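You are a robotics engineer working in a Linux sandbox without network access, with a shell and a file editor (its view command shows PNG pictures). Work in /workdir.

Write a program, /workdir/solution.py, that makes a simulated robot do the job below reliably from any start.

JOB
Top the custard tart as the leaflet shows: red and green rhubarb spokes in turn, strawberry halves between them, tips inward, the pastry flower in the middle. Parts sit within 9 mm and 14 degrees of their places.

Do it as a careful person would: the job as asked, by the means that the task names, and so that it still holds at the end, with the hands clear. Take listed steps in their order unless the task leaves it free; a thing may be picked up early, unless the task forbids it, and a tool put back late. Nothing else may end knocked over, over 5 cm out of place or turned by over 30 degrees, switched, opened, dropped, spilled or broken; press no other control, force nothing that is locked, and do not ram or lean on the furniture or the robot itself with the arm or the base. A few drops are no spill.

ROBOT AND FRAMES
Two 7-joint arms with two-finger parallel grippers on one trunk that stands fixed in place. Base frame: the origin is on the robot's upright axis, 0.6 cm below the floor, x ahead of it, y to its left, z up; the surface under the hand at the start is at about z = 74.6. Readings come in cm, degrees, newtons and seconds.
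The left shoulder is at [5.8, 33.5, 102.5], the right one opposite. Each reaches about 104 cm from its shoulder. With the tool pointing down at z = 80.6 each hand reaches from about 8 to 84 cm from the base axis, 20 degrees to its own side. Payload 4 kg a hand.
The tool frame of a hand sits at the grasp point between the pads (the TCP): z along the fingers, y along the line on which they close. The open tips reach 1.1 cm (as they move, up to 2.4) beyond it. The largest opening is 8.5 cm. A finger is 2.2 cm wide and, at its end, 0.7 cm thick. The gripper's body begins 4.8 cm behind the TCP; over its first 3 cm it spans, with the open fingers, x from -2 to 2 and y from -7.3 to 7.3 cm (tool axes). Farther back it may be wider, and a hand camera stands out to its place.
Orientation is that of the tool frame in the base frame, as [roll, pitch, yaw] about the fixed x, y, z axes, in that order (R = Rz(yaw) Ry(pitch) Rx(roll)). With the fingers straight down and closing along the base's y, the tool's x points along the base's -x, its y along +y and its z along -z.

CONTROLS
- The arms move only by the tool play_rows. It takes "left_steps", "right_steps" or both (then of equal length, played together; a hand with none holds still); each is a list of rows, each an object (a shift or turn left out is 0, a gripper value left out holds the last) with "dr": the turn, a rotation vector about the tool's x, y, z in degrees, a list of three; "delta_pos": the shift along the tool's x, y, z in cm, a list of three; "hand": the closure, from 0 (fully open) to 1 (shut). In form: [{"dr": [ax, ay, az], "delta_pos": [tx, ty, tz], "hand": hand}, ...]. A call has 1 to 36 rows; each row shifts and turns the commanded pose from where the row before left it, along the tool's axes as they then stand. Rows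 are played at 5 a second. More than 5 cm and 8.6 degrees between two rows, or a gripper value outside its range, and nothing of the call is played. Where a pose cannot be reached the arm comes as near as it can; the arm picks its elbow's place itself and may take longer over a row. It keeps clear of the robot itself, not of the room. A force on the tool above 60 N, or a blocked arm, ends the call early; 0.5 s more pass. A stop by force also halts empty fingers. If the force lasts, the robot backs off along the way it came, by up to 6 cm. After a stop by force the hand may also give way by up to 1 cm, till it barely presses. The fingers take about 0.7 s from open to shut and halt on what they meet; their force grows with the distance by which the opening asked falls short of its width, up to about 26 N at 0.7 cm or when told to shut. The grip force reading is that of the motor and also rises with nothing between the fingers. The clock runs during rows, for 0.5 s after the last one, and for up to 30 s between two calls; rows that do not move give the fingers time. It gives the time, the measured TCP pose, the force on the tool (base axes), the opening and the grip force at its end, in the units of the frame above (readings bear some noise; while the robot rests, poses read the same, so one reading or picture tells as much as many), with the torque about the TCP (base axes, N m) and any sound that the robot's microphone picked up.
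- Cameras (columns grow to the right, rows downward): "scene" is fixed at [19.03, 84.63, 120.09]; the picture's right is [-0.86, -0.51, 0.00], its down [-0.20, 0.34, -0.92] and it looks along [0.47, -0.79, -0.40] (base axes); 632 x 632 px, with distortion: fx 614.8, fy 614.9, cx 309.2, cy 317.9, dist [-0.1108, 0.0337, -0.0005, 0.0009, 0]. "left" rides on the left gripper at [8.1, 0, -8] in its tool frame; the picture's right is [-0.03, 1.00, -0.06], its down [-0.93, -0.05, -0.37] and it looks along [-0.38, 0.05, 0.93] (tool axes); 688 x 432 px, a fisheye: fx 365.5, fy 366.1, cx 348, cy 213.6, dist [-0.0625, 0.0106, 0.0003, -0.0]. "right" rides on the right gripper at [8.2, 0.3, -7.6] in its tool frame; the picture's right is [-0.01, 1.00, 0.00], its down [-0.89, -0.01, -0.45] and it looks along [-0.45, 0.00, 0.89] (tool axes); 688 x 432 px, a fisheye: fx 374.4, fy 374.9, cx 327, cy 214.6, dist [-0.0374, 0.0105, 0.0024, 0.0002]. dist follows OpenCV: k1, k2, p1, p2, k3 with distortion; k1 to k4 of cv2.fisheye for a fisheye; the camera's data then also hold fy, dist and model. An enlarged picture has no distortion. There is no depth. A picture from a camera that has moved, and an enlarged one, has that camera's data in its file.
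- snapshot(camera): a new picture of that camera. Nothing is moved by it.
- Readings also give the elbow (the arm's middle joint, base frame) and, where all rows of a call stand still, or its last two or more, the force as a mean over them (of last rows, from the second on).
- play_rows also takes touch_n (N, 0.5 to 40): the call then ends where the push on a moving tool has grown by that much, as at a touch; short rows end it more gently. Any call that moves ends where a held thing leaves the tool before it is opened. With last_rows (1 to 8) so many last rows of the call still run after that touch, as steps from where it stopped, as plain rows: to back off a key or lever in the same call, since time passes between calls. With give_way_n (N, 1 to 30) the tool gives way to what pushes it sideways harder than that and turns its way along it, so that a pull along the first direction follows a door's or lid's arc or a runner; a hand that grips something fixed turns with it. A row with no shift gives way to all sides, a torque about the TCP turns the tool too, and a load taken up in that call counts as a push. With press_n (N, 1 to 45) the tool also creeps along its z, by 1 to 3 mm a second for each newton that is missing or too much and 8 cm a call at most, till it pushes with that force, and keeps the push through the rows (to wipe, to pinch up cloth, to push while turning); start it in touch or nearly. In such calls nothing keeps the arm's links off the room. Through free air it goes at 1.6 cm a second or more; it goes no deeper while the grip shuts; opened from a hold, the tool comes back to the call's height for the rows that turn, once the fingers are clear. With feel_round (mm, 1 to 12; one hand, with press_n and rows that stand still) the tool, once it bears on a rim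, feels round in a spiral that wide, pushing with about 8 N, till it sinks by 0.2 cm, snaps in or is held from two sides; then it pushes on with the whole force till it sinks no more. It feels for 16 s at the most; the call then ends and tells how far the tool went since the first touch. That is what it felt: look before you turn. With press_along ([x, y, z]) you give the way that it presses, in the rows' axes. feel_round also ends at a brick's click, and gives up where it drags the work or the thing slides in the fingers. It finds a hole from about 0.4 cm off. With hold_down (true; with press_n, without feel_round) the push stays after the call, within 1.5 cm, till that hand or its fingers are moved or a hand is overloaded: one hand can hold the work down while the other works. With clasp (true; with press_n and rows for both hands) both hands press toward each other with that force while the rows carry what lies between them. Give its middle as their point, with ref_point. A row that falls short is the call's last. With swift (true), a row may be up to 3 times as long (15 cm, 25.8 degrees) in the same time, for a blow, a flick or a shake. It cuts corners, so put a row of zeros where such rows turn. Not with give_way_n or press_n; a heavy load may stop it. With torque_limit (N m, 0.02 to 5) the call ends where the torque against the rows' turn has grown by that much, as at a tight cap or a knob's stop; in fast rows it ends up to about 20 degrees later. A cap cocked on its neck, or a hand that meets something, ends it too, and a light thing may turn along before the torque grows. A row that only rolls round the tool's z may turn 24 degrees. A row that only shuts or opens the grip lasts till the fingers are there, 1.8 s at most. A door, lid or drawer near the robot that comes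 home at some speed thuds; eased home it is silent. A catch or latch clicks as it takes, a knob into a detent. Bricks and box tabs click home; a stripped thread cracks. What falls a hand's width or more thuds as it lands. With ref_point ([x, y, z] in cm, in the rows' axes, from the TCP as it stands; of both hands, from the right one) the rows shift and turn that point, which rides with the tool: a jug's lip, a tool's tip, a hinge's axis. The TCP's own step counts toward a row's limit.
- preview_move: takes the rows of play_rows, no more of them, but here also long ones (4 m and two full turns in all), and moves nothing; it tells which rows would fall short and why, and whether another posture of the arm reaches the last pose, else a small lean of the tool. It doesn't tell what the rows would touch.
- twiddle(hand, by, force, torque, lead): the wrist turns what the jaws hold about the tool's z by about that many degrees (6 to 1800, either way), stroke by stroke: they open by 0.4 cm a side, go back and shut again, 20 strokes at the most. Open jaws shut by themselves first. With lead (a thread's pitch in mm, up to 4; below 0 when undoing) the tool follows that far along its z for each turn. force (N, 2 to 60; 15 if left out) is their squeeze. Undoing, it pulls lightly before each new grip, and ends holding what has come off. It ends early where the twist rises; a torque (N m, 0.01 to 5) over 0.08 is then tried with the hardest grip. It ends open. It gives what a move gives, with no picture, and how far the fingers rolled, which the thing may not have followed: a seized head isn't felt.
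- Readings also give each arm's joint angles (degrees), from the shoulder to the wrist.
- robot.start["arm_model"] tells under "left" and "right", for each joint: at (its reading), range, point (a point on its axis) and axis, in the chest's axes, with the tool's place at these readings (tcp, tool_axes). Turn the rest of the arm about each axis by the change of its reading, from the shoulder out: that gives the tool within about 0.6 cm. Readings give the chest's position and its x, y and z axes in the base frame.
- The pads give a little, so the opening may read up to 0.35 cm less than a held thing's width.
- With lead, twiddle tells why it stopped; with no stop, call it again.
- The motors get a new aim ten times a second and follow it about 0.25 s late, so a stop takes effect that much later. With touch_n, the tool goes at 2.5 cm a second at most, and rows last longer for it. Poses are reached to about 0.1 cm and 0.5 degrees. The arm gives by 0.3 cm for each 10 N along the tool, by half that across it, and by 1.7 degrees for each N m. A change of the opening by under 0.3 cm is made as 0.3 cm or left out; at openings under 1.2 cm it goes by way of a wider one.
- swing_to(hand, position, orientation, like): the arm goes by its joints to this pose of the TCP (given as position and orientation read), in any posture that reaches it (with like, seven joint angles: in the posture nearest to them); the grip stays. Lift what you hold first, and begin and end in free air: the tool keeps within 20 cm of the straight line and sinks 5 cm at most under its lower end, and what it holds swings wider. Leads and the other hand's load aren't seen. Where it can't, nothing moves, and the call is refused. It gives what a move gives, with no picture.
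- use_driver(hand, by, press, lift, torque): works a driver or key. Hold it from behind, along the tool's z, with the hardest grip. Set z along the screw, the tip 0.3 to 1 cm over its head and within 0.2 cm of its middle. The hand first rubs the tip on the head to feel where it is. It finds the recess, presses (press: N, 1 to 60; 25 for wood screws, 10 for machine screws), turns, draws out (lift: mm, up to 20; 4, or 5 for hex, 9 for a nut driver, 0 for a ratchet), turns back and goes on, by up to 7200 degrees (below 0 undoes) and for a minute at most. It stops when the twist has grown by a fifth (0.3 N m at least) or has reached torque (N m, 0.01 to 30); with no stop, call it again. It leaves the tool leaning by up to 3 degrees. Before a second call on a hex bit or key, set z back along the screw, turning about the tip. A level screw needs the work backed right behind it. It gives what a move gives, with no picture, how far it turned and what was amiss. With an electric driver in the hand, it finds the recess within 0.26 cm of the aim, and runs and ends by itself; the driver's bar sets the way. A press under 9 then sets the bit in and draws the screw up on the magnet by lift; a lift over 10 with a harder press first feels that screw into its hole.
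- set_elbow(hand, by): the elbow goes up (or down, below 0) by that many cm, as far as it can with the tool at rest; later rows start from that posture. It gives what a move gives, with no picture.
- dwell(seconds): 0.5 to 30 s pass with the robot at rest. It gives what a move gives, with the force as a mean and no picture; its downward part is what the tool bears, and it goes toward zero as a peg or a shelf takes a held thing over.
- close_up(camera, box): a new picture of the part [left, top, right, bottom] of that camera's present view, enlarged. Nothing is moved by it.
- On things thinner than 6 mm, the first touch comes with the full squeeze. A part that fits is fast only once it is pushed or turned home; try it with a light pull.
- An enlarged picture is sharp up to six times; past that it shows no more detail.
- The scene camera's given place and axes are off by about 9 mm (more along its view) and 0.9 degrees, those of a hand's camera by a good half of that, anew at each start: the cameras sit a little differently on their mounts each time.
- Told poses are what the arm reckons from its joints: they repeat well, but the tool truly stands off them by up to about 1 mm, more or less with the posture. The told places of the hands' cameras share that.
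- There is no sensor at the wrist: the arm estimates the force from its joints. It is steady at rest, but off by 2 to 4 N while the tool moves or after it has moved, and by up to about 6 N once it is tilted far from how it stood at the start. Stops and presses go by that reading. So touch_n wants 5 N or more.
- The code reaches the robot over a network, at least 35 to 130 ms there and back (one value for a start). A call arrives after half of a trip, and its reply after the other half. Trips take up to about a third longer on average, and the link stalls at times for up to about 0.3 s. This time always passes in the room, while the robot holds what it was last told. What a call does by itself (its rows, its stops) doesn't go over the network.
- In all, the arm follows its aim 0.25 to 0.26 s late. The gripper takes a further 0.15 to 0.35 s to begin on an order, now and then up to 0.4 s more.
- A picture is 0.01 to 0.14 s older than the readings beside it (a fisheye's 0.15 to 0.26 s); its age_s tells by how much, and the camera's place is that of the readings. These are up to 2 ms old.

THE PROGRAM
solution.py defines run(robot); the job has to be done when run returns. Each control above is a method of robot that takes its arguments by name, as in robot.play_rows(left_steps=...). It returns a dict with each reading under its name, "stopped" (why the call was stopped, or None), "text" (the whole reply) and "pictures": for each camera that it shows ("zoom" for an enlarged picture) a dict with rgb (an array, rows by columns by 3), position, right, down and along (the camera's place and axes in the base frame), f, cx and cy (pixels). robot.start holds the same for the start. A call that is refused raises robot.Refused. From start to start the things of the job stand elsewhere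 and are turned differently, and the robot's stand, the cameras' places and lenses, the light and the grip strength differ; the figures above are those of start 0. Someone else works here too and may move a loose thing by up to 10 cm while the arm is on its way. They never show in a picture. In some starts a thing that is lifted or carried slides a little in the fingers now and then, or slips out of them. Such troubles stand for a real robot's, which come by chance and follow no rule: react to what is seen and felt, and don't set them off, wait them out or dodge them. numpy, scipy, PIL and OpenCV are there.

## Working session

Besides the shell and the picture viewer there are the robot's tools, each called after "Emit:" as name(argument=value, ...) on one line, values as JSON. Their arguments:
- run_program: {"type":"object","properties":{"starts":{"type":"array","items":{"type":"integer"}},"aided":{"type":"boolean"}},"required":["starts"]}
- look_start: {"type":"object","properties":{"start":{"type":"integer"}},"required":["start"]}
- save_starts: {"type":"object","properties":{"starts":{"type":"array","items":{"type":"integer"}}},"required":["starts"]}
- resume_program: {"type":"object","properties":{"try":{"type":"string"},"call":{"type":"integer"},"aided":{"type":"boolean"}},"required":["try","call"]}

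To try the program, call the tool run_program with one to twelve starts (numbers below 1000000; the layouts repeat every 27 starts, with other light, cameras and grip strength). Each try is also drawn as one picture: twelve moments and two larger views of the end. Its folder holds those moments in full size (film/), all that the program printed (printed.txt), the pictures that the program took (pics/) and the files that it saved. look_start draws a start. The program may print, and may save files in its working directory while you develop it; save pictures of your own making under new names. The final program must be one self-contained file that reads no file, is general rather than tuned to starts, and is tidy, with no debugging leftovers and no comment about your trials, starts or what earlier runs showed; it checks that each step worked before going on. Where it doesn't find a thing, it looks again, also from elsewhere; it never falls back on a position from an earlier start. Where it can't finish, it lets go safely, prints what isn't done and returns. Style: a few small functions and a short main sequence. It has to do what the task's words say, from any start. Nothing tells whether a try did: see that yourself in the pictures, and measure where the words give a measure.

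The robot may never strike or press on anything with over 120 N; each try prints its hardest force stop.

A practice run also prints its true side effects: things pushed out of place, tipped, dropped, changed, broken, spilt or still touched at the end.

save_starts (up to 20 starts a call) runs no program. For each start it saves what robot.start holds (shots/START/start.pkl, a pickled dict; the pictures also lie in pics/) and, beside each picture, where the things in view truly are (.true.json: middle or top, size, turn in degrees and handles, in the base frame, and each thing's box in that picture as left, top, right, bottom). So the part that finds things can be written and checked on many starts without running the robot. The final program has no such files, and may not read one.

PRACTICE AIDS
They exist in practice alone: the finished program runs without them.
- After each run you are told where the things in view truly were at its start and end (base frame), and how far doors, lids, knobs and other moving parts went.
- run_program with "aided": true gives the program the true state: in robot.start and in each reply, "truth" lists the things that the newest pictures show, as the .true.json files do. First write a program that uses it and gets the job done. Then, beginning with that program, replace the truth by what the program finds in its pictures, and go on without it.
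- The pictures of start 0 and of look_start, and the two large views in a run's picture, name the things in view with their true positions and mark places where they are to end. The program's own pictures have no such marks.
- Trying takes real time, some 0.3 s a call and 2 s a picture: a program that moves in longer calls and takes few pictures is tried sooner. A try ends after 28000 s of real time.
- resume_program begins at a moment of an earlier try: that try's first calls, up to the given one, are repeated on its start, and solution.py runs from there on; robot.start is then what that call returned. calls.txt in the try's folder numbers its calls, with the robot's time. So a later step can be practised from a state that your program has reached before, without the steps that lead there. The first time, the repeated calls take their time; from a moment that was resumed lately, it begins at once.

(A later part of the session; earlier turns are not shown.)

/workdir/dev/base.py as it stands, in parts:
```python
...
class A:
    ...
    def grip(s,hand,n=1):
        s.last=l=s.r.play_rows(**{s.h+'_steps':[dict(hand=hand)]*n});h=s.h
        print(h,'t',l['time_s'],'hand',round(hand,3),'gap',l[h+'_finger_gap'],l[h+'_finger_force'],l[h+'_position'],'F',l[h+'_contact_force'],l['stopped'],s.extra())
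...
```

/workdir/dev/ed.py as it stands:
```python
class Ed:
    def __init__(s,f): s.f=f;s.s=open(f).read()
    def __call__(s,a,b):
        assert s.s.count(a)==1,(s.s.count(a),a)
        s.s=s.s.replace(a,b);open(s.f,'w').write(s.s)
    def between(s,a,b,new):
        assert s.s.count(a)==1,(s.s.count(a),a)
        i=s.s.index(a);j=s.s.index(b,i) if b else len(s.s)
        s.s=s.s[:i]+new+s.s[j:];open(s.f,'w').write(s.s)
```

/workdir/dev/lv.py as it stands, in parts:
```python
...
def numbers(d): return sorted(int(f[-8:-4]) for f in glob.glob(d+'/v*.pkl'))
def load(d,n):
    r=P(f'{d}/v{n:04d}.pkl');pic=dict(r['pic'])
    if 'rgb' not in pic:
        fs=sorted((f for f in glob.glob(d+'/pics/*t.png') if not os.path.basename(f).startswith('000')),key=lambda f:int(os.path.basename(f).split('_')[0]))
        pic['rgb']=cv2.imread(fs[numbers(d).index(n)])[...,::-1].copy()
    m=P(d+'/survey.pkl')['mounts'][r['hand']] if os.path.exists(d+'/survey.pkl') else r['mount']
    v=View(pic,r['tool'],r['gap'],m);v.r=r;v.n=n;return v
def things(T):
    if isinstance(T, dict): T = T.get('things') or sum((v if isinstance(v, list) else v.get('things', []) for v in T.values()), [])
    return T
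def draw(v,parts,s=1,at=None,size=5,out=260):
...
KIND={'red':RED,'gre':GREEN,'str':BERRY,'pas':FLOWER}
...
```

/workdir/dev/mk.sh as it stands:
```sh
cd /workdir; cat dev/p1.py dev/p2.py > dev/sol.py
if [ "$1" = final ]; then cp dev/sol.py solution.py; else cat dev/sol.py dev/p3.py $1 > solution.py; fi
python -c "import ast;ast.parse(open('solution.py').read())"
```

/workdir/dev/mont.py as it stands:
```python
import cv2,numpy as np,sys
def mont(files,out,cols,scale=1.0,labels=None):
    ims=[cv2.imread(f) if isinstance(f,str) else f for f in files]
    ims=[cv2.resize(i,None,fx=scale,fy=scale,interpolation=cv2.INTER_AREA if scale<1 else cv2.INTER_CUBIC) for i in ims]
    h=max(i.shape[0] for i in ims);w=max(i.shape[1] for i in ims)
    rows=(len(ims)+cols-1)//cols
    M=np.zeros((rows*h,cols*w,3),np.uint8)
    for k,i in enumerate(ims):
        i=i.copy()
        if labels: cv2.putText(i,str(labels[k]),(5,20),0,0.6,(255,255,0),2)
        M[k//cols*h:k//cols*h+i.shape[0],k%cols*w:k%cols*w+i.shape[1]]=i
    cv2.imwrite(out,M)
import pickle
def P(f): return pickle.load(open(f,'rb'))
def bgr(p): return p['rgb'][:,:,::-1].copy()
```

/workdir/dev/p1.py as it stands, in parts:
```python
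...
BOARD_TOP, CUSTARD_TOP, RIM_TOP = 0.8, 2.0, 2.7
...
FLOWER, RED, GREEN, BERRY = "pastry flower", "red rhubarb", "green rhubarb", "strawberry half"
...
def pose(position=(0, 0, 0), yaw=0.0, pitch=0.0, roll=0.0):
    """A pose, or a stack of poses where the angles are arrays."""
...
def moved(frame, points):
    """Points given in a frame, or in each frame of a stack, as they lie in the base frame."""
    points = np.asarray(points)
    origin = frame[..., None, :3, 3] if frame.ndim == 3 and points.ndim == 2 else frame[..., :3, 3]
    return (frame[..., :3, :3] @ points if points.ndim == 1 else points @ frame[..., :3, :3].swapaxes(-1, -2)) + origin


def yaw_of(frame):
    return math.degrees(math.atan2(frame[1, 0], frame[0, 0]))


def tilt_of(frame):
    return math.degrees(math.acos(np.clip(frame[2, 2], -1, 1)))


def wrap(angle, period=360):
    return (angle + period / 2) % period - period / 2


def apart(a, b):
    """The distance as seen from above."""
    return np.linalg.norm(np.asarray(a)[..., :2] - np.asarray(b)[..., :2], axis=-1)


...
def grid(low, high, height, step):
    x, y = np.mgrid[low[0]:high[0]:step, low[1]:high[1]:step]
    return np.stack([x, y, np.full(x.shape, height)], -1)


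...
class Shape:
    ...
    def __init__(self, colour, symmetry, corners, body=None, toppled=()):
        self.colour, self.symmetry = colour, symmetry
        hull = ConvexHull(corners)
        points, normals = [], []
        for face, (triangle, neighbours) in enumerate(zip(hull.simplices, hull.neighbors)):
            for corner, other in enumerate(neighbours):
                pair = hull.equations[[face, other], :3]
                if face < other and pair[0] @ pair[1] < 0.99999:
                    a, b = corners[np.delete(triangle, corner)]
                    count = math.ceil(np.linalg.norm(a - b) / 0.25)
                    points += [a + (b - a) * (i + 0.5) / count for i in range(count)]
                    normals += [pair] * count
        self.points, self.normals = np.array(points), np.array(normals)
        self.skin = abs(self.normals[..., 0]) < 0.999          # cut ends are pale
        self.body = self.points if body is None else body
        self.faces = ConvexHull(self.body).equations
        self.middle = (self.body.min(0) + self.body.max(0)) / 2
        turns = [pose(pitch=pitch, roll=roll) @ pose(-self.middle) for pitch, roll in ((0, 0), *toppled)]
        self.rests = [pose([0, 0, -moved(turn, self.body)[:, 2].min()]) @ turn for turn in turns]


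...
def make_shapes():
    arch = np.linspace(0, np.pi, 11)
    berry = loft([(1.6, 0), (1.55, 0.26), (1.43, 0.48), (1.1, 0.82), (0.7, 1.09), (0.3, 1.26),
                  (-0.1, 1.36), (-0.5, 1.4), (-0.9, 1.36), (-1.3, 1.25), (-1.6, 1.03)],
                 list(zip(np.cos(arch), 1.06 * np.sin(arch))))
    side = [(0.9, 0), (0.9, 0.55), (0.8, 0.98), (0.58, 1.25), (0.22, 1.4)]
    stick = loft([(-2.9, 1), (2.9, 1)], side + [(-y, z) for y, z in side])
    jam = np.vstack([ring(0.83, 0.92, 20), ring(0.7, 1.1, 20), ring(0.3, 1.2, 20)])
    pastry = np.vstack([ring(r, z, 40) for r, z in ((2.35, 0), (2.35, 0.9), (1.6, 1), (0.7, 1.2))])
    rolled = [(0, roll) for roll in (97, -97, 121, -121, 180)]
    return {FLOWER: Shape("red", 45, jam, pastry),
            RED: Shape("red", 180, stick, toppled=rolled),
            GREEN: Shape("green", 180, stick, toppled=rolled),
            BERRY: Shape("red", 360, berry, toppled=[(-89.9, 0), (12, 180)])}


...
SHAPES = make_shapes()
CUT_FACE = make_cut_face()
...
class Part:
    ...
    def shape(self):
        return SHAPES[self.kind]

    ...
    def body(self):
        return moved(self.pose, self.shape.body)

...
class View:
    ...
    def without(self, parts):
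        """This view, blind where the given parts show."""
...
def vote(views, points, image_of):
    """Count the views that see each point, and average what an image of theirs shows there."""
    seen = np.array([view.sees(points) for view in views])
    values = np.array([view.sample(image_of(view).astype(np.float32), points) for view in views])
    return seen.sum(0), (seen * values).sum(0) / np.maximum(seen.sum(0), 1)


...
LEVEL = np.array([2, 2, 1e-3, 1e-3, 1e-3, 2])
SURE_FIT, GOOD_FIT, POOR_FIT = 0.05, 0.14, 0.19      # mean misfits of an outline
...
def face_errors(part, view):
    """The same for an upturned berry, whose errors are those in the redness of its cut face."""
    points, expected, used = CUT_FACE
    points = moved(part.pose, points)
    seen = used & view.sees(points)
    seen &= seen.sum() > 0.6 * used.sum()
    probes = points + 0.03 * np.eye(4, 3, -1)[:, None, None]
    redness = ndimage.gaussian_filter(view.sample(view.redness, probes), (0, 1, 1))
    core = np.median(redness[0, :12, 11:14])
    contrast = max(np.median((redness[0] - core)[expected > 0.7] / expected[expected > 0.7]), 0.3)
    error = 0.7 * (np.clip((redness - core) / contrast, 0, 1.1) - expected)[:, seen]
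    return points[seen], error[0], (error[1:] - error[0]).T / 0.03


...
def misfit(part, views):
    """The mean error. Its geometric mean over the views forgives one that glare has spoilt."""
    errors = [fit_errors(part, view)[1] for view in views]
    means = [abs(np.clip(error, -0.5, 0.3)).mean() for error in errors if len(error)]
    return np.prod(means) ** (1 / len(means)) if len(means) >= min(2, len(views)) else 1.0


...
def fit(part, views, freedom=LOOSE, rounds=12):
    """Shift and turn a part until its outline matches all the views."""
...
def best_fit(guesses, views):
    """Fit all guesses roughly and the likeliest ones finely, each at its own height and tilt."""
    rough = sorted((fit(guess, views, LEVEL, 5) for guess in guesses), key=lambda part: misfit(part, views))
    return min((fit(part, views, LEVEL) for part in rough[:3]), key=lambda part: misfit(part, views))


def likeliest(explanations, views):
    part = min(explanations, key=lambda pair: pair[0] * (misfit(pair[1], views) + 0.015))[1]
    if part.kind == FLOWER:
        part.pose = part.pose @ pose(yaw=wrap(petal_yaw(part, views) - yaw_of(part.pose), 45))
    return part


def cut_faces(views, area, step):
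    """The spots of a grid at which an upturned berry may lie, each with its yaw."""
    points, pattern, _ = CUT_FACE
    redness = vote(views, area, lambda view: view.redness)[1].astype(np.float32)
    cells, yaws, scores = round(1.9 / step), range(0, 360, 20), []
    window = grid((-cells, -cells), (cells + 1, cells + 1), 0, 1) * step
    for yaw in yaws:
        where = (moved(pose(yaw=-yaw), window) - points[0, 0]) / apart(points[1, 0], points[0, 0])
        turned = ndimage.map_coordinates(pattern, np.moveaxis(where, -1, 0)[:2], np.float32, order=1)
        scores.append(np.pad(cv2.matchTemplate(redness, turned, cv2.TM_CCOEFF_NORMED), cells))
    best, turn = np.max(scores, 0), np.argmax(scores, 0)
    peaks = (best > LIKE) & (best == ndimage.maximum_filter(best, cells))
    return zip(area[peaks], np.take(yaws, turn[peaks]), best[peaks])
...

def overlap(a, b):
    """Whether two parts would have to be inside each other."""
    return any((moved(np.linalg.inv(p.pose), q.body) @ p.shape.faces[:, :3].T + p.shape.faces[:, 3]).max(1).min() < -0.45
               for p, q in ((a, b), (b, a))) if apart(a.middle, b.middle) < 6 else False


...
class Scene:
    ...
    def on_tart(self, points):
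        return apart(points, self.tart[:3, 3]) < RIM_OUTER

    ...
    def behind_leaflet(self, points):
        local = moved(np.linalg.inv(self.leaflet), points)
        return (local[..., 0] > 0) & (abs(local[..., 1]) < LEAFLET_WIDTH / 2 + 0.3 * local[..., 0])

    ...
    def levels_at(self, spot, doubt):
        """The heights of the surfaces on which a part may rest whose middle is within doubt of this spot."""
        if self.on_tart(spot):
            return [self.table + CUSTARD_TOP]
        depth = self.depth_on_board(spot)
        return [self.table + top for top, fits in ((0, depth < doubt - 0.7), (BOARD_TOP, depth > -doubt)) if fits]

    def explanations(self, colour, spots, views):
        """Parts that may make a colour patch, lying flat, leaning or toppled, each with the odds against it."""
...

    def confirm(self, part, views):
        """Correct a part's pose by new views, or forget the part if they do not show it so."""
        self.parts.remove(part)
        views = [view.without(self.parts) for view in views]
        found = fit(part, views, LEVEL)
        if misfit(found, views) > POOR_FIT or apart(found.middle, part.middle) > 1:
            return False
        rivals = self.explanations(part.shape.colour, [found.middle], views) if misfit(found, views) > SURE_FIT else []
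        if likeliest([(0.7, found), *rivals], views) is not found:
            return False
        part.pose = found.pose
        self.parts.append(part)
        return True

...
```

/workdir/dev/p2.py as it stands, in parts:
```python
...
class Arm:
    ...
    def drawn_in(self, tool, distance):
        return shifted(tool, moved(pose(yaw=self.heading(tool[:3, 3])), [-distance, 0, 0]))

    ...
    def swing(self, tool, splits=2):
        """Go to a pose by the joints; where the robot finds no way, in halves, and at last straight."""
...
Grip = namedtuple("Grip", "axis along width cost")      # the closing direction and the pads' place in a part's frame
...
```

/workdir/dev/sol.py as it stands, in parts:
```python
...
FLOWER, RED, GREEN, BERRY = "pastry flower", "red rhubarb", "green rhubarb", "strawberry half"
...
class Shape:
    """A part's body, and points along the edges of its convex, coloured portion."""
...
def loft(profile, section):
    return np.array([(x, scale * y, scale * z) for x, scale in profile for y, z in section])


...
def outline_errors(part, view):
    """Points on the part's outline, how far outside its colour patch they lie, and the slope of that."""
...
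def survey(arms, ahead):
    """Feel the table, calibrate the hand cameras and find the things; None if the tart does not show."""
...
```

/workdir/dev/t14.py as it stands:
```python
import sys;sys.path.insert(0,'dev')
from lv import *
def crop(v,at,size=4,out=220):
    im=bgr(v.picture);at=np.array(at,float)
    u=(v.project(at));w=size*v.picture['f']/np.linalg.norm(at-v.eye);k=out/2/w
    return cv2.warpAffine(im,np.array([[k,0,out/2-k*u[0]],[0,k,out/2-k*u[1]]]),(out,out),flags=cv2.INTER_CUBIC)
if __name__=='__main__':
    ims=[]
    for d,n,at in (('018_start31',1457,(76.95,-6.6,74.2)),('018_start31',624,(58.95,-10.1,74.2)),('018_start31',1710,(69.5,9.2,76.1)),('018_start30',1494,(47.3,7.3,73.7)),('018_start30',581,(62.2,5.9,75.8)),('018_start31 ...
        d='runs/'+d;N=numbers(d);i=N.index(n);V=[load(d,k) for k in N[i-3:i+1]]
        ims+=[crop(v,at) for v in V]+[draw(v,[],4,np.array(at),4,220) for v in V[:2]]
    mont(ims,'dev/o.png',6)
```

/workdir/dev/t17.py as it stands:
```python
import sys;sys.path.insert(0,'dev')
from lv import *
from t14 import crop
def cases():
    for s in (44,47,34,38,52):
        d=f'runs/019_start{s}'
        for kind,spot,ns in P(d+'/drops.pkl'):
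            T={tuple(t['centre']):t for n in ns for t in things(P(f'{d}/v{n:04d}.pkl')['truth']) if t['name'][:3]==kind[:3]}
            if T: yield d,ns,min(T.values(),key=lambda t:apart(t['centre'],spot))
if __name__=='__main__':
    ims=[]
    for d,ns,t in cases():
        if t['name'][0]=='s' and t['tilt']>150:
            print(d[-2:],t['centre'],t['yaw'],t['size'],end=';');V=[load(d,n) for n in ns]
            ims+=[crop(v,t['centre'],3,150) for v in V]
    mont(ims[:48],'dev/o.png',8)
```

```bash
cd /workdir; export OMP_NUM_THREADS=1; python - <<'E'
import sys;sys.path.insert(0,'dev')
from ed import Ed
e=Ed('dev/p1.py')
e("toppled=[(-89.9, 0), (12, 180)])}","toppled=[(-89.9, 0)])}")
e('''        turns = [pose(pitch=pitch, roll=roll) @ pose(-self.middle) for pitch, roll in ((0, 0), *toppled)]
        self.rests = [pose([0, 0, -moved(turn, self.body)[:, 2].min()]) @ turn for turn in turns]
''','''        self.rests = [self.resting(pitch, roll) for pitch, roll in ((0, 0), *toppled)]

    def resting(self, pitch, roll):
        """The pose in which it lies so turned, with its middle over the origin."""
        turn = pose(pitch=pitch, roll=roll) @ pose(-self.middle)
        return pose([0, 0, -moved(turn, self.body)[:, 2].min()]) @ turn
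''')
e("error = 0.7 * (np.clip","error = 0.8 * (np.clip")
e("seen &= seen.sum() > 0.6 * used.sum()","seen &= seen.sum() > 0.45 * used.sum()")
e.between('def cut_faces(','def overlap(','''def cut_faces(views, area):
    """The spots of a grid at which an upturned berry may lie, each with its yaw."""
    points, pattern, _ = CUT_FACE
    redness = vote(views, area, lambda view: view.redness)[1].astype(np.float32)
    window, yaws, scores = grid((-10, -10), (11, 11), 0, 1) * apart(area[1, 0], area[0, 0]), range(0, 360, 20), []
    for yaw in yaws:
        where = (moved(pose(yaw=-yaw), window) - points[0, 0]) / apart(points[1, 0], points[0, 0])
        turned = ndimage.map_coordinates(pattern, np.moveaxis(where, -1, 0)[:2], np.float32, order=1)
        scores.append(np.pad(cv2.matchTemplate(redness, turned, cv2.TM_CCOEFF_NORMED), 10))
    best = np.max(scores, 0)
    peaks = (best > 0.6) & (best == ndimage.maximum_filter(best, 10))
    return zip(area[peaks], np.take(yaws, np.argmax(scores, 0)[peaks]))


''')
e.between('    def confirm(self','','''    def area_around(self, spot, reach):
        """A grid at about the height of the parts that lie there."""
        area = grid(spot - reach, spot + reach, self.table + BOARD_TOP + 0.5, 0.2)
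        area[self.on_tart(area), 2] = self.table + CUSTARD_TOP + 0.8
        return area

    def upturned_berries(self, views, spot, reach):
        """Berries near a spot that lie with their cut face up, and so make no solid red patch."""
        unexplained, rest = [view.without(self.parts) for view in views], SHAPES[BERRY].resting(12, 180)
        parts = [best_fit([Part(BERRY, pose([*at[:2], z], yaw) @ rest) for z in self.levels_at(at, 0.5)], unexplained)
                 for at, yaw in cut_faces(views, self.area_around(spot, reach + 2))
                 if apart(at, spot) < reach and not self.behind_leaflet(at)]
        return [part for part in parts if misfit(part, unexplained) < GOOD_FIT]

    def add(self, part):
        """Take a part for real if there is room for it."""
        if room := not any(overlap(part, other) for other in self.parts):
            self.parts.append(part)
        return room

    def confirm(self, part, views):
        """Correct a part's pose by new views, or forget the part if they do not show it so."""
        self.parts.remove(part)
        unexplained = [view.without(self.parts) for view in views]
        found = fit(part, unexplained, LEVEL)
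        if misfit(found, unexplained) > POOR_FIT or apart(found.middle, part.middle) > 1:
            return False
        if misfit(found, unexplained) > SURE_FIT and not found.face_up:
            rivals = self.explanations(part.shape.colour, [found.middle], unexplained)
            if likeliest([(0.7, found), *rivals], unexplained) is not found or self.upturned_berries(views, found.middle, 1):
                return False
        part.pose = found.pose
        self.parts.append(part)
        return True

    def locate_parts(self, views, spot, reach=22):
        """Check the known parts around a spot, and add those that are new."""
        for part in [part for part in self.parts if apart(part.middle, spot) < reach - 2]:
            self.confirm(part, views)
        for part in self.upturned_berries(views, spot, reach):
            self.add(part)
        area = self.area_around(spot, reach)
        for colour in ("red", "green"):
            unexplained = [view.without(self.parts) for view in views]
            seen, share = vote(unexplained, area, lambda view: view.edges[colour] < 1)
            patches = (seen > 1) & (share > 0.7) & ~self.behind_leaflet(area) & (apart(area, spot) < reach)
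            while (depth := ndimage.distance_transform_edt(patches)).max() > 1.5:
                peak = area[np.unravel_index((ndimage.uniform_filter(depth, 3) * patches).argmax(), depth.shape)]
                spots = [peak, area[patches & (apart(area, peak) < 4)].mean(0)]
                patches &= apart(area, peak) > 1.2
                part = likeliest(self.explanations(colour, spots, unexplained), unexplained)
                if misfit(part, unexplained) < GOOD_FIT and self.add(part):
                    unexplained = [view.without([part]) for view in unexplained]
                    patches[patches] = cKDTree(part.body[:, :2]).query(area[patches][:, :2])[0] > 0.6
''')
E
sh dev/mk.sh; cat > dev/t21.py <<'E'
import sys;sys.path.insert(0,'dev')
from lv import *
from t17 import cases
from multiprocessing import Pool
def scene_at(d,v):
    sc=v.r['scene'];return Scene(sc['table'],sc['tart'],sc['leaflet'],P(d+'/survey.pkl')['boards'],[Part(k,q) for k,q in sc['parts']])
def job(c):
    d,ns,t=c;V=[load(d,n) for n in ns];S=scene_at(d,V[0]);spot=np.mean([v.tool[:2,3] for v in V],0)
    old=list(S.parts);S.locate_parts(V,spot);T=list({tuple(t['centre']):t for v in V for t in things(v.r['truth']) if t['name'][:3] in KIND}.values())
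    o=[]
    for p in S.parts:
        if p in old: continue
        u=min(T,key=lambda u:apart(u['centre'],p.middle));W=[v.without([q for q in S.parts if q is not p]) for v in V];e=p.middle-u['centre']
        if apart(e,[0,0])>1.5: o.append(f"EXTRA {p.kind[0]} T{tilt_of(p.pose):.0f} {misfit(p,W):.2f}")
        elif u['centre']==t['centre'] or abs(tilt_of(p.pose)-u['tilt'])>25: o.append(f"[{p.kind[0]}{u['tilt']}>{tilt_of(p.pose):.0f} e{apart(e,[0,0]):.1f},{e[2]:.1f} y{wrap(yaw_of(p.pose)-u['yaw'],p.shape.symmetry):.0f} {misfit(p,W):.2f}]")
    o+=[f"MISS {u['name'][0]}{u['tilt']} d{apart(u['centre'],spot):.0f}" for u in T if apart(u['centre'],spot)<20 and min(apart(u['centre'],p.middle) for p in S.parts)>1.5]
    o+=[f"lost {p.kind[0]}" for p in old if p not in S.parts]
    return f"{d[-2:]}#{ns[0]} "+' '.join(o)
if __name__=='__main__':
    for r in Pool(2).imap(job,list(cases())): print(r,flush=True)
E
time python dev/t21.py
```

```text
44#357 EXTRA s T0 0.05
44#399 [s165>168 e0.4,-0.0 y-3 0.11] EXTRA s T0 0.04
44#464 EXTRA s T0 0.05 [s1>0 e0.1,-0.0 y3 0.13]
44#502 EXTRA s T0 0.04 [s0>0 e0.1,-0.0 y1 0.03] [s1>37 e0.4,-0.3 y6 0.07]
44#588 [s1>34 e0.3,-0.2 y-1 0.07] [s1>49 e0.3,-0.4 y5 0.07]
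44#628 [s168>168 e0.2,-0.0 y1 0.09] [s1>31 e0.2,-0.2 y-1 0.06]
44#672 [s168>168 e0.2,-0.0 y-0 0.09]
44#709 [r0>0 e0.0,-0.1 y0 0.04]
44#748 [s1>29 e0.2,-0.0 y7 0.05] [r122>0 e0.1,-0.2 y-0 0.08]
44#781 [g176>180 e0.1,-0.1 y0 0.05]
47#336 [s168>168 e0.1,0.0 y-4 0.12]
47#380 [s168>168 e0.2,0.0 y0 0.07]
47#422 [s168>168 e0.1,0.0 y-1 0.08]
47#468 [s168>168 e0.2,0.0 y1 0.08]
47#512 [s0>0 e0.1,-0.0 y1 0.04] [s168>0 e0.7,0.1 y-131 0.06]
47#552 [s168>168 e0.2,0.0 y1 0.07] MISS s168 d16
47#592 [s0>0 e0.0,-0.0 y1 0.03] [s168>0 e0.7,0.1 y5 0.12] MISS s168 d17
47#700 [g97>97 e0.0,0.0 y-0 0.04]
34#338 [s168>168 e0.1,-0.0 y-0 0.12]
34#378 [s168>168 e0.2,-0.0 y-1 0.09]
34#415 [s168>168 e0.2,-0.0 y-0 0.07]
34#453 [s163>168 e0.2,-0.0 y-0 0.10]
34#492 [s0>0 e0.1,-0.1 y2 0.03] MISS s168 d14
34#527 [s0>0 e0.1,-0.1 y2 0.03]
34#569 EXTRA s T0 0.03 [s0>0 e0.0,-0.1 y2 0.03]
34#647 EXTRA s T0 0.04 [r0>0 e0.0,0.0 y0 0.05]
34#698 EXTRA s T0 0.03 [g180>180 e0.1,0.0 y-1 0.09]
38#409 [s168>168 e0.1,-0.0 y-3 0.09] EXTRA s T15 0.04 lost s
38#449 [s25>24 e0.1,-0.2 y5 0.04]
38#567 [s25>27 e0.1,-0.0 y1 0.05]
38#648 [r119>121 e0.1,-0.1 y-0 0.05]
38#685 [r176>180 e0.1,-0.1 y0 0.08]
52#352 [s56>36 e0.2,0.2 y148 0.07]
52#593 [r93>16 e0.2,0.3 y-0 0.10]
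52#630 [r0>0 e0.1,-0.0 y0 0.05]
52#665 [r117>28 e0.1,-0.0 y1 0.07] [g119>121 e0.1,-0.0 y1 0.07]
real	0m32.468s
user	1m3.196s
sys	0m0.235s
```

```bash
cd /workdir; export OMP_NUM_THREADS=1; cat > dev/t22.py <<'E'
import sys;sys.path.insert(0,'dev')
from lv import *
from t17 import cases
from t14 import crop
ims=[]
for d,ns,t in cases():
    if f"{d[-2:]}#{ns[0]}" in sys.argv[1:]:
        V=[load(d,n) for n in ns]
        if t['name'][0]=='g': t=[u for v in V for u in things(v.r['truth']) if u['tilt']==117][0]
        ims+=[crop(v,t['centre'],4,170) for v in V]+[draw(v,[],4,np.array(t['centre']),4,170) for v in V];print(t)
mont(ims,'dev/o.png',8)
E
python dev/t22.py 44#464 44#748 52#593 52#665 38#648
```

```text
{'name': 'strawberry half', 'centre': [60.6, 6.0, 77.0], 'size': [3.2, 2.8, 1.5], 'yaw': 71.0, 'tilt': 1, 'foot_top_z': [76.2, 77.8]}
{'name': 'red rhubarb stick', 'centre': [43.9, 19.2, 75.1], 'size': [5.8, 1.8, 1.4], 'yaw': 8.0, 'tilt': 122, 'foot_top_z': [73.9, 76.2]}
{'name': 'red rhubarb stick', 'centre': [64.2, 36.8, 74.8], 'size': [5.8, 1.8, 1.4], 'yaw': 118.0, 'tilt': 119, 'foot_top_z': [73.7, 75.9]}
{'name': 'red rhubarb stick', 'centre': [68.6, 36.0, 76.3], 'size': [5.8, 1.8, 1.4], 'yaw': -127.0, 'tilt': 93, 'foot_top_z': [74.7, 77.9]}
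{'name': 'red rhubarb stick', 'centre': [68.7, 38.0, 75.6], 'size': [5.8, 1.8, 1.4], 'yaw': -166.0, 'tilt': 117, 'foot_top_z': [74.5, 76.7]}
```

View /workdir/dev/o.png

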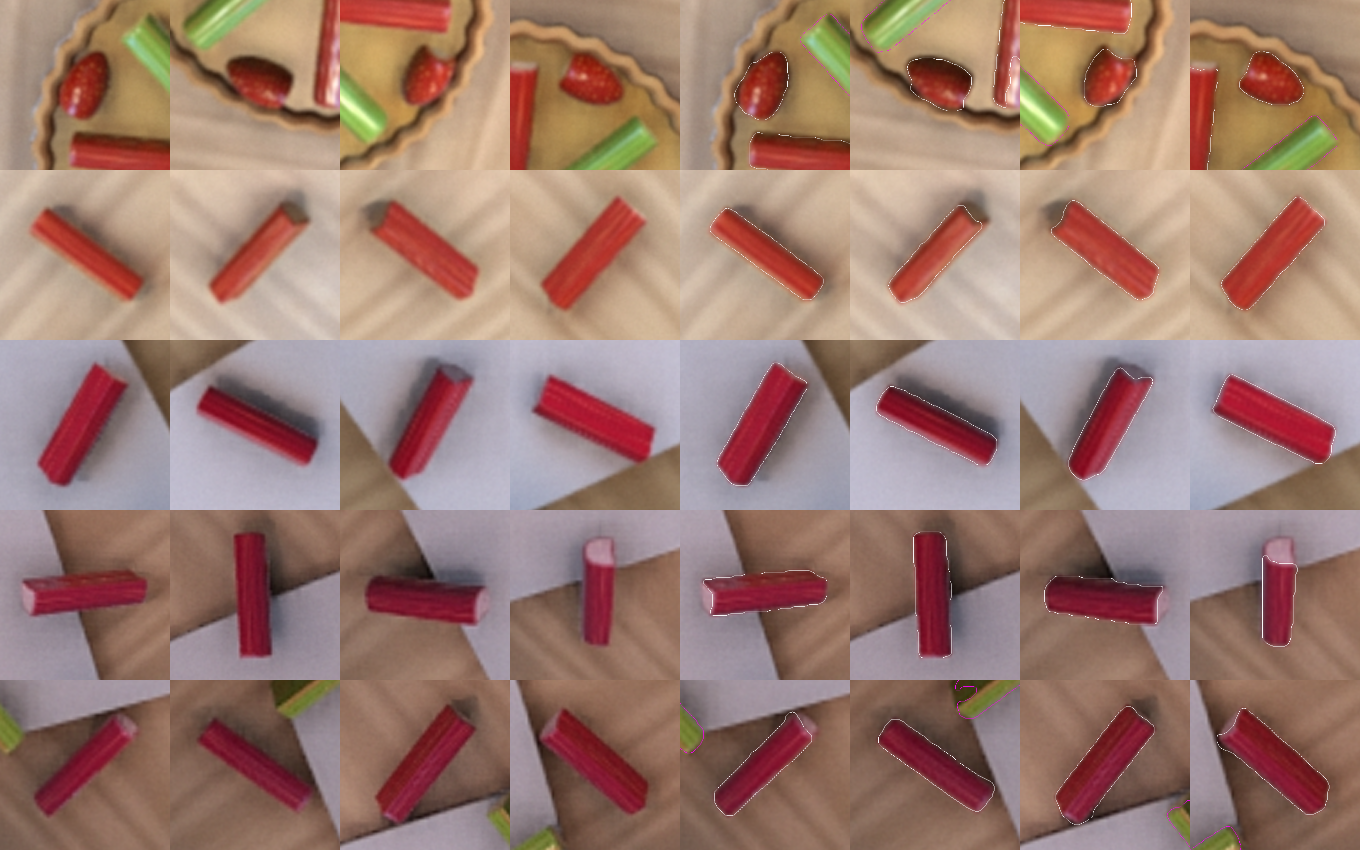

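```bash
cd /workdir; export OMP_NUM_THREADS=1; cat > dev/t23.py <<'E'
import sys;sys.path.insert(0,'dev')
from lv import *
import sol
from t17 import cases
from t21 import scene_at
C=[]
for d,ns,t in cases():
    if t['name'][0] in 'rg':
        V=[load(d,n) for n in ns];S=scene_at(d,V[0])
        for u in {tuple(u['centre']):u for v in V for u in things(v.r['truth']) if u['name'][0] in 'rg' and apart(u['centre'],t['centre'])<9}.values():
            if u['tilt']!=93 and not 3<u['tilt']<80: C.append((d[-2:],S,V,u))
def setside(side,L=2.9):
    st=loft([(-L,1),(L,1)],list(map(tuple,side))+[(-y,z) for y,z in side]);r=[(0,x) for x in (97,-97,121,-121,180)]
    SHAPES[RED]=Shape('red',180,st,toppled=r);SHAPES[GREEN]=Shape('green',180,st,toppled=r)
def allfits(S,V,u):
    k=KIND[u['name'][:3]];z=S.levels_at(np.array(u['centre']),0)[-1]
    return [fit(Part(k,pose([*u['centre'][:2],z],u['yaw'])@r),V,LEVEL) for r in SHAPES[k].rests]
def report():
    for s,S,V,u in C: print(s,u['name'][0],u['tilt'],'h%.2f'%(u['centre'][2]-S.levels_at(np.array(u['centre']),0)[-1]),*['%.0f'%(1000*misfit(p,V)) for p in allfits(S,V,u)],end=' | ')
    print()
side=np.array([(0.9, 0), (0.9, 0.55), (0.8, 0.98), (0.58, 1.25), (0.22, 1.4)])
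if __name__=='__main__':
    report()
    P0=[]
    for s,S,V,u in C:
        F=allfits(S,V,u);i=min((i for i in range(6) if abs(tilt_of(F[i].pose)-u['tilt'])<8),key=lambda i:misfit(F[i],V));P0.append(F[i])
    # support function errors by direction round the section
    D=[]
    for p,(s,S,V,u) in zip(P0,C):
        for v in V:
            pts,err,sl=outline_errors(p,v);loc=moved(np.linalg.inv(p.pose),pts);n=sl@p.pose[:3,:3];m=abs(loc[:,0])<2.2
            D+=[(np.degrees(np.arctan2(abs(a[1]),a[2])),e,u['tilt']) for a,e in zip(n[m],err[m])]
            m=(abs(loc[:,0])>2.89);D+=[(200+100*(l[2]<.01),e,u['tilt']) for l,e in zip(loc[m],err[m])]
    D=np.array(D)
    for lo,hi in((0,5),(90,130),(170,181)):
        E=D[(D[:,2]>=lo)&(D[:,2]<hi)];print(lo,*['%d:%.2f(%d)'%(a,np.median(E[m,1]),m.sum()) for a in list(range(0,180,15))+[200,300] if (m:=(E[:,0]>=a)&(E[:,0]<a+15)).sum()>15])
E
python dev/t23.py
```

```text
44 r 0 h0.77 42 124 112 91 89 102 | 44 r 122 h0.87 80 131 95 139 66 98 | 44 r 0 h0.77 47 111 110 85 88 129 | 44 g 176 h0.77 116 126 124 96 86 46 | 47 g 97 h0.86 136 91 41 76 101 110 | 34 r 0 h0.70 51 100 136 90 85 106 | 34 g 180 h0.70 143 168 173 126 136 88 | 38 r 119 h0.89 83 107 127 52 124 103 | 38 r 176 h0.79 146 164 160 144 110 82 | 52 r 0 h0.73 49 104 145 81 95 92 | 52 r 117 h0.83 103 140 100 120 55 100 | 52 g 119 h0.83 111 108 150 74 137 105 | 
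0 45:-0.01(35) 60:-0.01(121) 75:-0.01(156) 90:0.03(156) 105:0.02(107) 200:0.02(502)
90 0:-0.03(140) 15:-0.03(75) 30:0.01(92) 45:0.02(52) 120:-0.09(30) 135:-0.04(110) 150:-0.02(71) 165:0.05(149) 200:0.02(328) 300:0.02(288)
170 60:-0.06(96) 75:-0.08(112) 90:-0.06(85) 105:-0.04(134) 200:0.02(100) 300:-0.06(192)
```

```bash
cd /workdir; export OMP_NUM_THREADS=1; cat > dev/t24.py <<'E'
import sys;sys.path.insert(0,'dev')
from lv import *
from t21 import scene_at
from multiprocessing import Pool
def job(d):
    N=numbers(d);out=[]
    G=[(N[4:8],N[16]),(N[12:16],N[16])]+([(N[-4:],N[-1])] if '018' in d else [])
    for ns,k in G:
        v=load(d,k)
        if not v.r['scene']: continue
        S=scene_at(d,v);V=[load(d,n) for n in ns];spot=np.mean([v.tool[:2,3] for v in V],0)
        for p in S.parts:
            if apart(p.middle,spot)<20 and p.kind!=FLOWER and not 5<tilt_of(p.pose)<60:
                W=[v.without([q for q in S.parts if q is not p]) for v in V];m=[misfit(q,W)+.015 for _,q in S.explanations(p.shape.colour,[p.middle],W)]
                if len(m)==3: out.append((p.kind[0],d[5:],int(S.on_tart(p.middle)),round(tilt_of(p.pose)),m[2]/m[1],m[0]/m[1],m[1]-.015))
    return out
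if __name__=='__main__':
    R=sum(Pool(2).map(job,sorted(glob.glob('runs/009*')+glob.glob('runs/01[89]*'))),[])
    for k in 'rgs':
        for on in (0,1):
            Q=[r for r in R if r[0]==k and r[2]==on];print(k,on,len(Q),'toppled',[(r[1][9:],r[3],round(float(r[4]),2)) for r in sorted(Q,key=lambda r:r[4])[:6]],'lean',np.sort([r[5] for r in Q])[:4],'mis',np.sort([r[6] for r in Q])[-4:])
E
time python dev/t24.py
```

```text
r 0 66 toppled [('24', 0, 1.23), ('44', 0, 1.27), ('23', 0, 1.39), ('2', 0, 1.42), ('23', 0, 1.45), ('30', 0, 1.48)] lean [0.86 0.86 0.87 0.88] mis [0.07 0.08 0.08 0.08]
r 1 13 toppled [('51', 0, 1.1), ('53', 0, 1.31), ('53', 0, 1.42), ('53', 0, 1.43), ('29', 0, 1.48), ('53', 0, 1.59)] lean [0.74 0.94 0.96 0.96] mis [0.07 0.07 0.07 0.08]
g 0 76 toppled [('4', 97, 0.61), ('31', 0, 0.78), ('24', 0, 1.25), ('10', 0, 1.27), ('51', 0, 1.27), ('51', 0, 1.27)] lean [0.73 0.77 0.85 0.91] mis [0.08 0.1  0.1  0.1 ]
g 1 12 toppled [('53', 0, 1.12), ('53', 0, 1.13), ('53', 0, 1.21), ('53', 0, 1.21), ('50', 0, 1.23), ('50', 0, 1.29)] lean [0.88 0.93 0.94 0.94] mis [0.08 0.08 0.08 0.08]
s 0 150 toppled [('24', 2, 1.42), ('2', 0, 2.39), ('52', 0, 2.47), ('24', 0, 2.49), ('38', 0, 2.88), ('26', 0, 2.93)] lean [0.51 0.7  0.7  0.72] mis [0.06 0.06 0.08 0.12]
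s 1 25 toppled [('53', 0, 2.65), ('53', 0, 2.78), ('53', 0, 2.87), ('51', 0, 2.96), ('53', 0, 2.97), ('50', 0, 3.15)] lean [0.65 0.66 0.71 0.72] mis [0.06 0.06 0.06 0.07]
real	0m49.770s
user	1m30.310s
sys	0m0.578s
```

```bash
cd /workdir; export OMP_NUM_THREADS=1; cat > dev/t25.py <<'E'
import sys;sys.path.insert(0,'dev')
from lv import *
from t21 import scene_at
d='runs/018_start31';N=numbers(d);S=scene_at(d,load(d,N[16]));V=[load(d,n) for n in N[4:8]];ims=[]
for p in S.parts:
    if p.kind==GREEN:
        W=[v.without([q for q in S.parts if q is not p]) for v in V];E=S.explanations('green',[p.middle],W)
        print(p.middle,[(round(tilt_of(q.pose)),round(misfit(q,W),3).item()) for _,q in E],[(t['tilt'],t['centre']) for t in things(V[0].r['truth']) if apart(t['centre'],p.middle)<1])
        if misfit(E[2][1],W)<misfit(E[1][1],W): ims+=[draw(v,[E[1][1],E[2][1]],4,p.middle,4.5,300) for v in W]
mont(ims,'dev/o.png',4)
E
python dev/t25.py
```

```text
[48.34 23.05 74.07] [(8, 0.067), (0, 0.099), (97, 0.073)] [(97, [49.0, 23.1, 74.3])]
[74.13 29.06 74.87] [(2, 0.048), (0, 0.048), (121, 0.107)] [(0, [74.4, 29.1, 75.0])]
[68.06 19.62 74.87] [(3, 0.051), (0, 0.051), (121, 0.099)] [(0, [68.3, 19.6, 75.0])]
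[56.64 15.04 74.87] [(5, 0.065), (0, 0.071), (121, 0.117)] [(0, [56.8, 15.0, 75.0])]
```

View /workdir/dev/o.png

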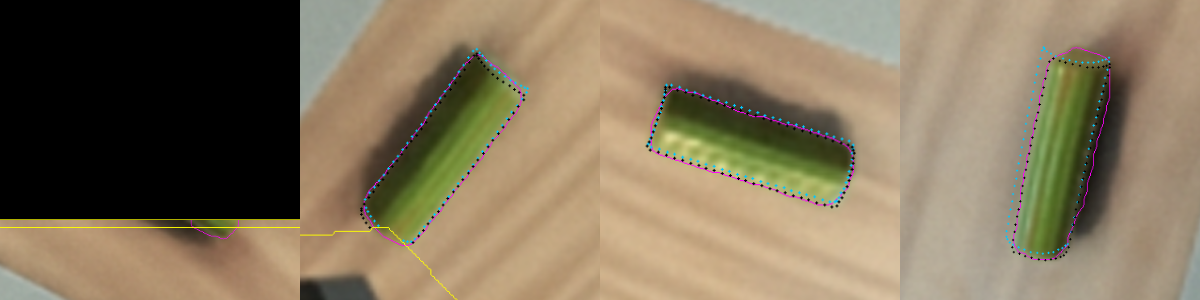

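```bash
cd /workdir; export OMP_NUM_THREADS=1; python - <<'E'
import sys;sys.path.insert(0,'dev')
from ed import Ed
e=Ed('dev/p1.py')
e("steep = math.sin(math.radians(tilt_of(leaning.pose))) * np.ptp(shape.body[:, 0]) > 0.8 * BOARD_TOP","steep = np.ptp(moved(leaning.pose, shape.body * [1, 1, 0])[:, 2]) > 0.8 * BOARD_TOP")
e("(1.4, shape.rests[1:])","(1.05, shape.rests[1:])")
e=Ed('dev/p2.py')
e('''        self.tool = pose(position, *angles[::-1])
        return reply.get("stopped") is None
''','''        self.tool, self.stop = pose(position, *angles[::-1]), reply.get("stopped") or ""
        return not self.stop
''')
e('''        if not arm.swing(arm.drawn_in(tool, max(apart(tool[:3, 3], arm.shoulder) - 67, 0))):
''','''        tool = arm.drawn_in(tool, max(apart(tool[:3, 3], arm.shoulder) - 67, 0))
        if not (arm.swing(tool) or "left the tool" in arm.stop and arm.swing(tool)):
''')
e.between('Grip = namedtuple','def fingertip_depth','''Grip = namedtuple("Grip", "axis point width cost")      # the closing direction and the pads' place in a part's frame
Move = namedtuple("Move", "cost arm part width pick drop result")


def make_grips(turns, alongs, width, cost):
    return [Grip(pose(yaw=turn)[:3, 0], [along, 0, 0.5], width, cost + abs(along - alongs[0]))
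            for turn in turns for along in alongs]


def outline_grip(shape, turn, cost):
    """A grip on the two points of a part that stand out farthest in a direction."""
    axis = pose(yaw=turn)[:3, 0]
    ends = shape.body[np.argsort(shape.body @ axis)[[0, -1]]]
    return Grip(axis, [*ends.mean(0)[:2], 0.5], np.ptp(ends @ axis), cost)


STICK_GRIPS = make_grips((90, 270), (0, 1.2, -1.2), 1.8, 0) + make_grips((0, 180), (0,), 5.8, 1.5)
BERRY_GRIPS = (make_grips((90, 270), (-0.5, -0.8, -1.1), 2.8, 0) + make_grips((0, 180), (0,), 3.2, 4)
               + [outline_grip(SHAPES[BERRY], turn, 4) for turn in range(0, 360, 30) if turn % 90])
GRIPS = {FLOWER: make_grips(np.arange(22.5, 360, 45), (0,), 4.6, 0), RED: STICK_GRIPS, GREEN: STICK_GRIPS, BERRY: BERRY_GRIPS}
LEAN, ROLL, RISE = np.array(list(itertools.product(range(-77, 50, 7), (0, -6, 6), (0, 0.4, 0.85)))).T
STANCE_COST = (LEAN / 20) ** 2 + abs(ROLL) / 4 + 6 * RISE
PICK_OPENING, REGRIP_COST, IMPOSSIBLE = 0.8, 4, 1000.0


''')
e("moved(part.pose, [grip.along, 0, 0.5])","moved(part.pose, grip.point)")
e("floor + 0.15 + RISE","floor + 0.12 + RISE")
e('''        cost += grip.cost + STANCE_COST + (8 * slope ** 2 if slope < 0.7 else IMPOSSIBLE)
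''','''        cost += grip.cost + STANCE_COST + (8 * slope ** 2 if slope < 0.7 else IMPOSSIBLE)
    if part.kind == BERRY and tilt_of(part.pose) < 60:          # a dome holds only at its foot
        costs += abs(ROLL) + IMPOSSIBLE * (RISE > 0)
''')
E
sh dev/mk.sh; cat dev/t5.py; ls dev
```

```text
import sys;sys.path.insert(0,'dev')
import time
from mont import P
from sol import *
np.set_printoptions(precision=1,suppress=True,linewidth=200)
class R:
    def __init__(s,i): s.start=P(f'shots/{i}/start.pkl')
N=[0]
def swing(a,t): a.tool=t;a.joints=a.joints_for(t);N[0]+=1;assert abs(a.tool_at(a.joints)-t).max()<1e-6;return True
Arm.swing=swing
for i,S in P('dev/scenes.pkl').items():
    r=R(i);arms=l,rr=Arm(r,'left'),Arm(r,'right');l.partner=rr;rr.partner=l;l.berth=np.array([32,S.tart[1,3]+32,98]);rr.berth=np.array([32,S.tart[1,3]-32,98]);l.park();rr.park()
    s=f'{i} {S.tart[:2,3]}: ';t=time.time()
    for k in range(40):
        if not S.open_places(): break
        m=next_move(S,arms)
        if m is None: s+='STUCK';break
        N[0]=0;travel(m.arm,S,hover(S,m.pick));N[0]=0;travel(m.arm,S,hover(S,m.drop))
        s+=f"{m.part.kind[0]}{m.arm.name[0].upper()}{'' if S.on_tart(m.result.middle) else '>'}{m.cost:.0f}{'*'*(N[0]>1)} "
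        S.parts.remove(m.part);S.parts.append(m.result)
    print(s,'%.0fs'%(time.time()-t))
base.py
col.py
col2.py
ed.py
face.npy
lv.py
m1.png
m2.png
m3.png
mk.sh
mont.py
mounts.pkl
o.png
p1.py
p1_old.py
p2.py
p2_old.py
p3.py
plan.py
room.py
rs.py
scenes.pkl
sol.py
sol_009.py
t1.py
t10.py
t11.py
t12.py
t13.py
t14.py
t15.py
t16.py
t17.py
t18.py
t19.py
t2.py
t20.py
t21.py
t22.py
t23.py
t24.py
t25.py
t3.py
t4.py
t5.py
t6.py
t7.py
t8.py
t9.py
x0.py
x1.py
x2.py
xx.py
```

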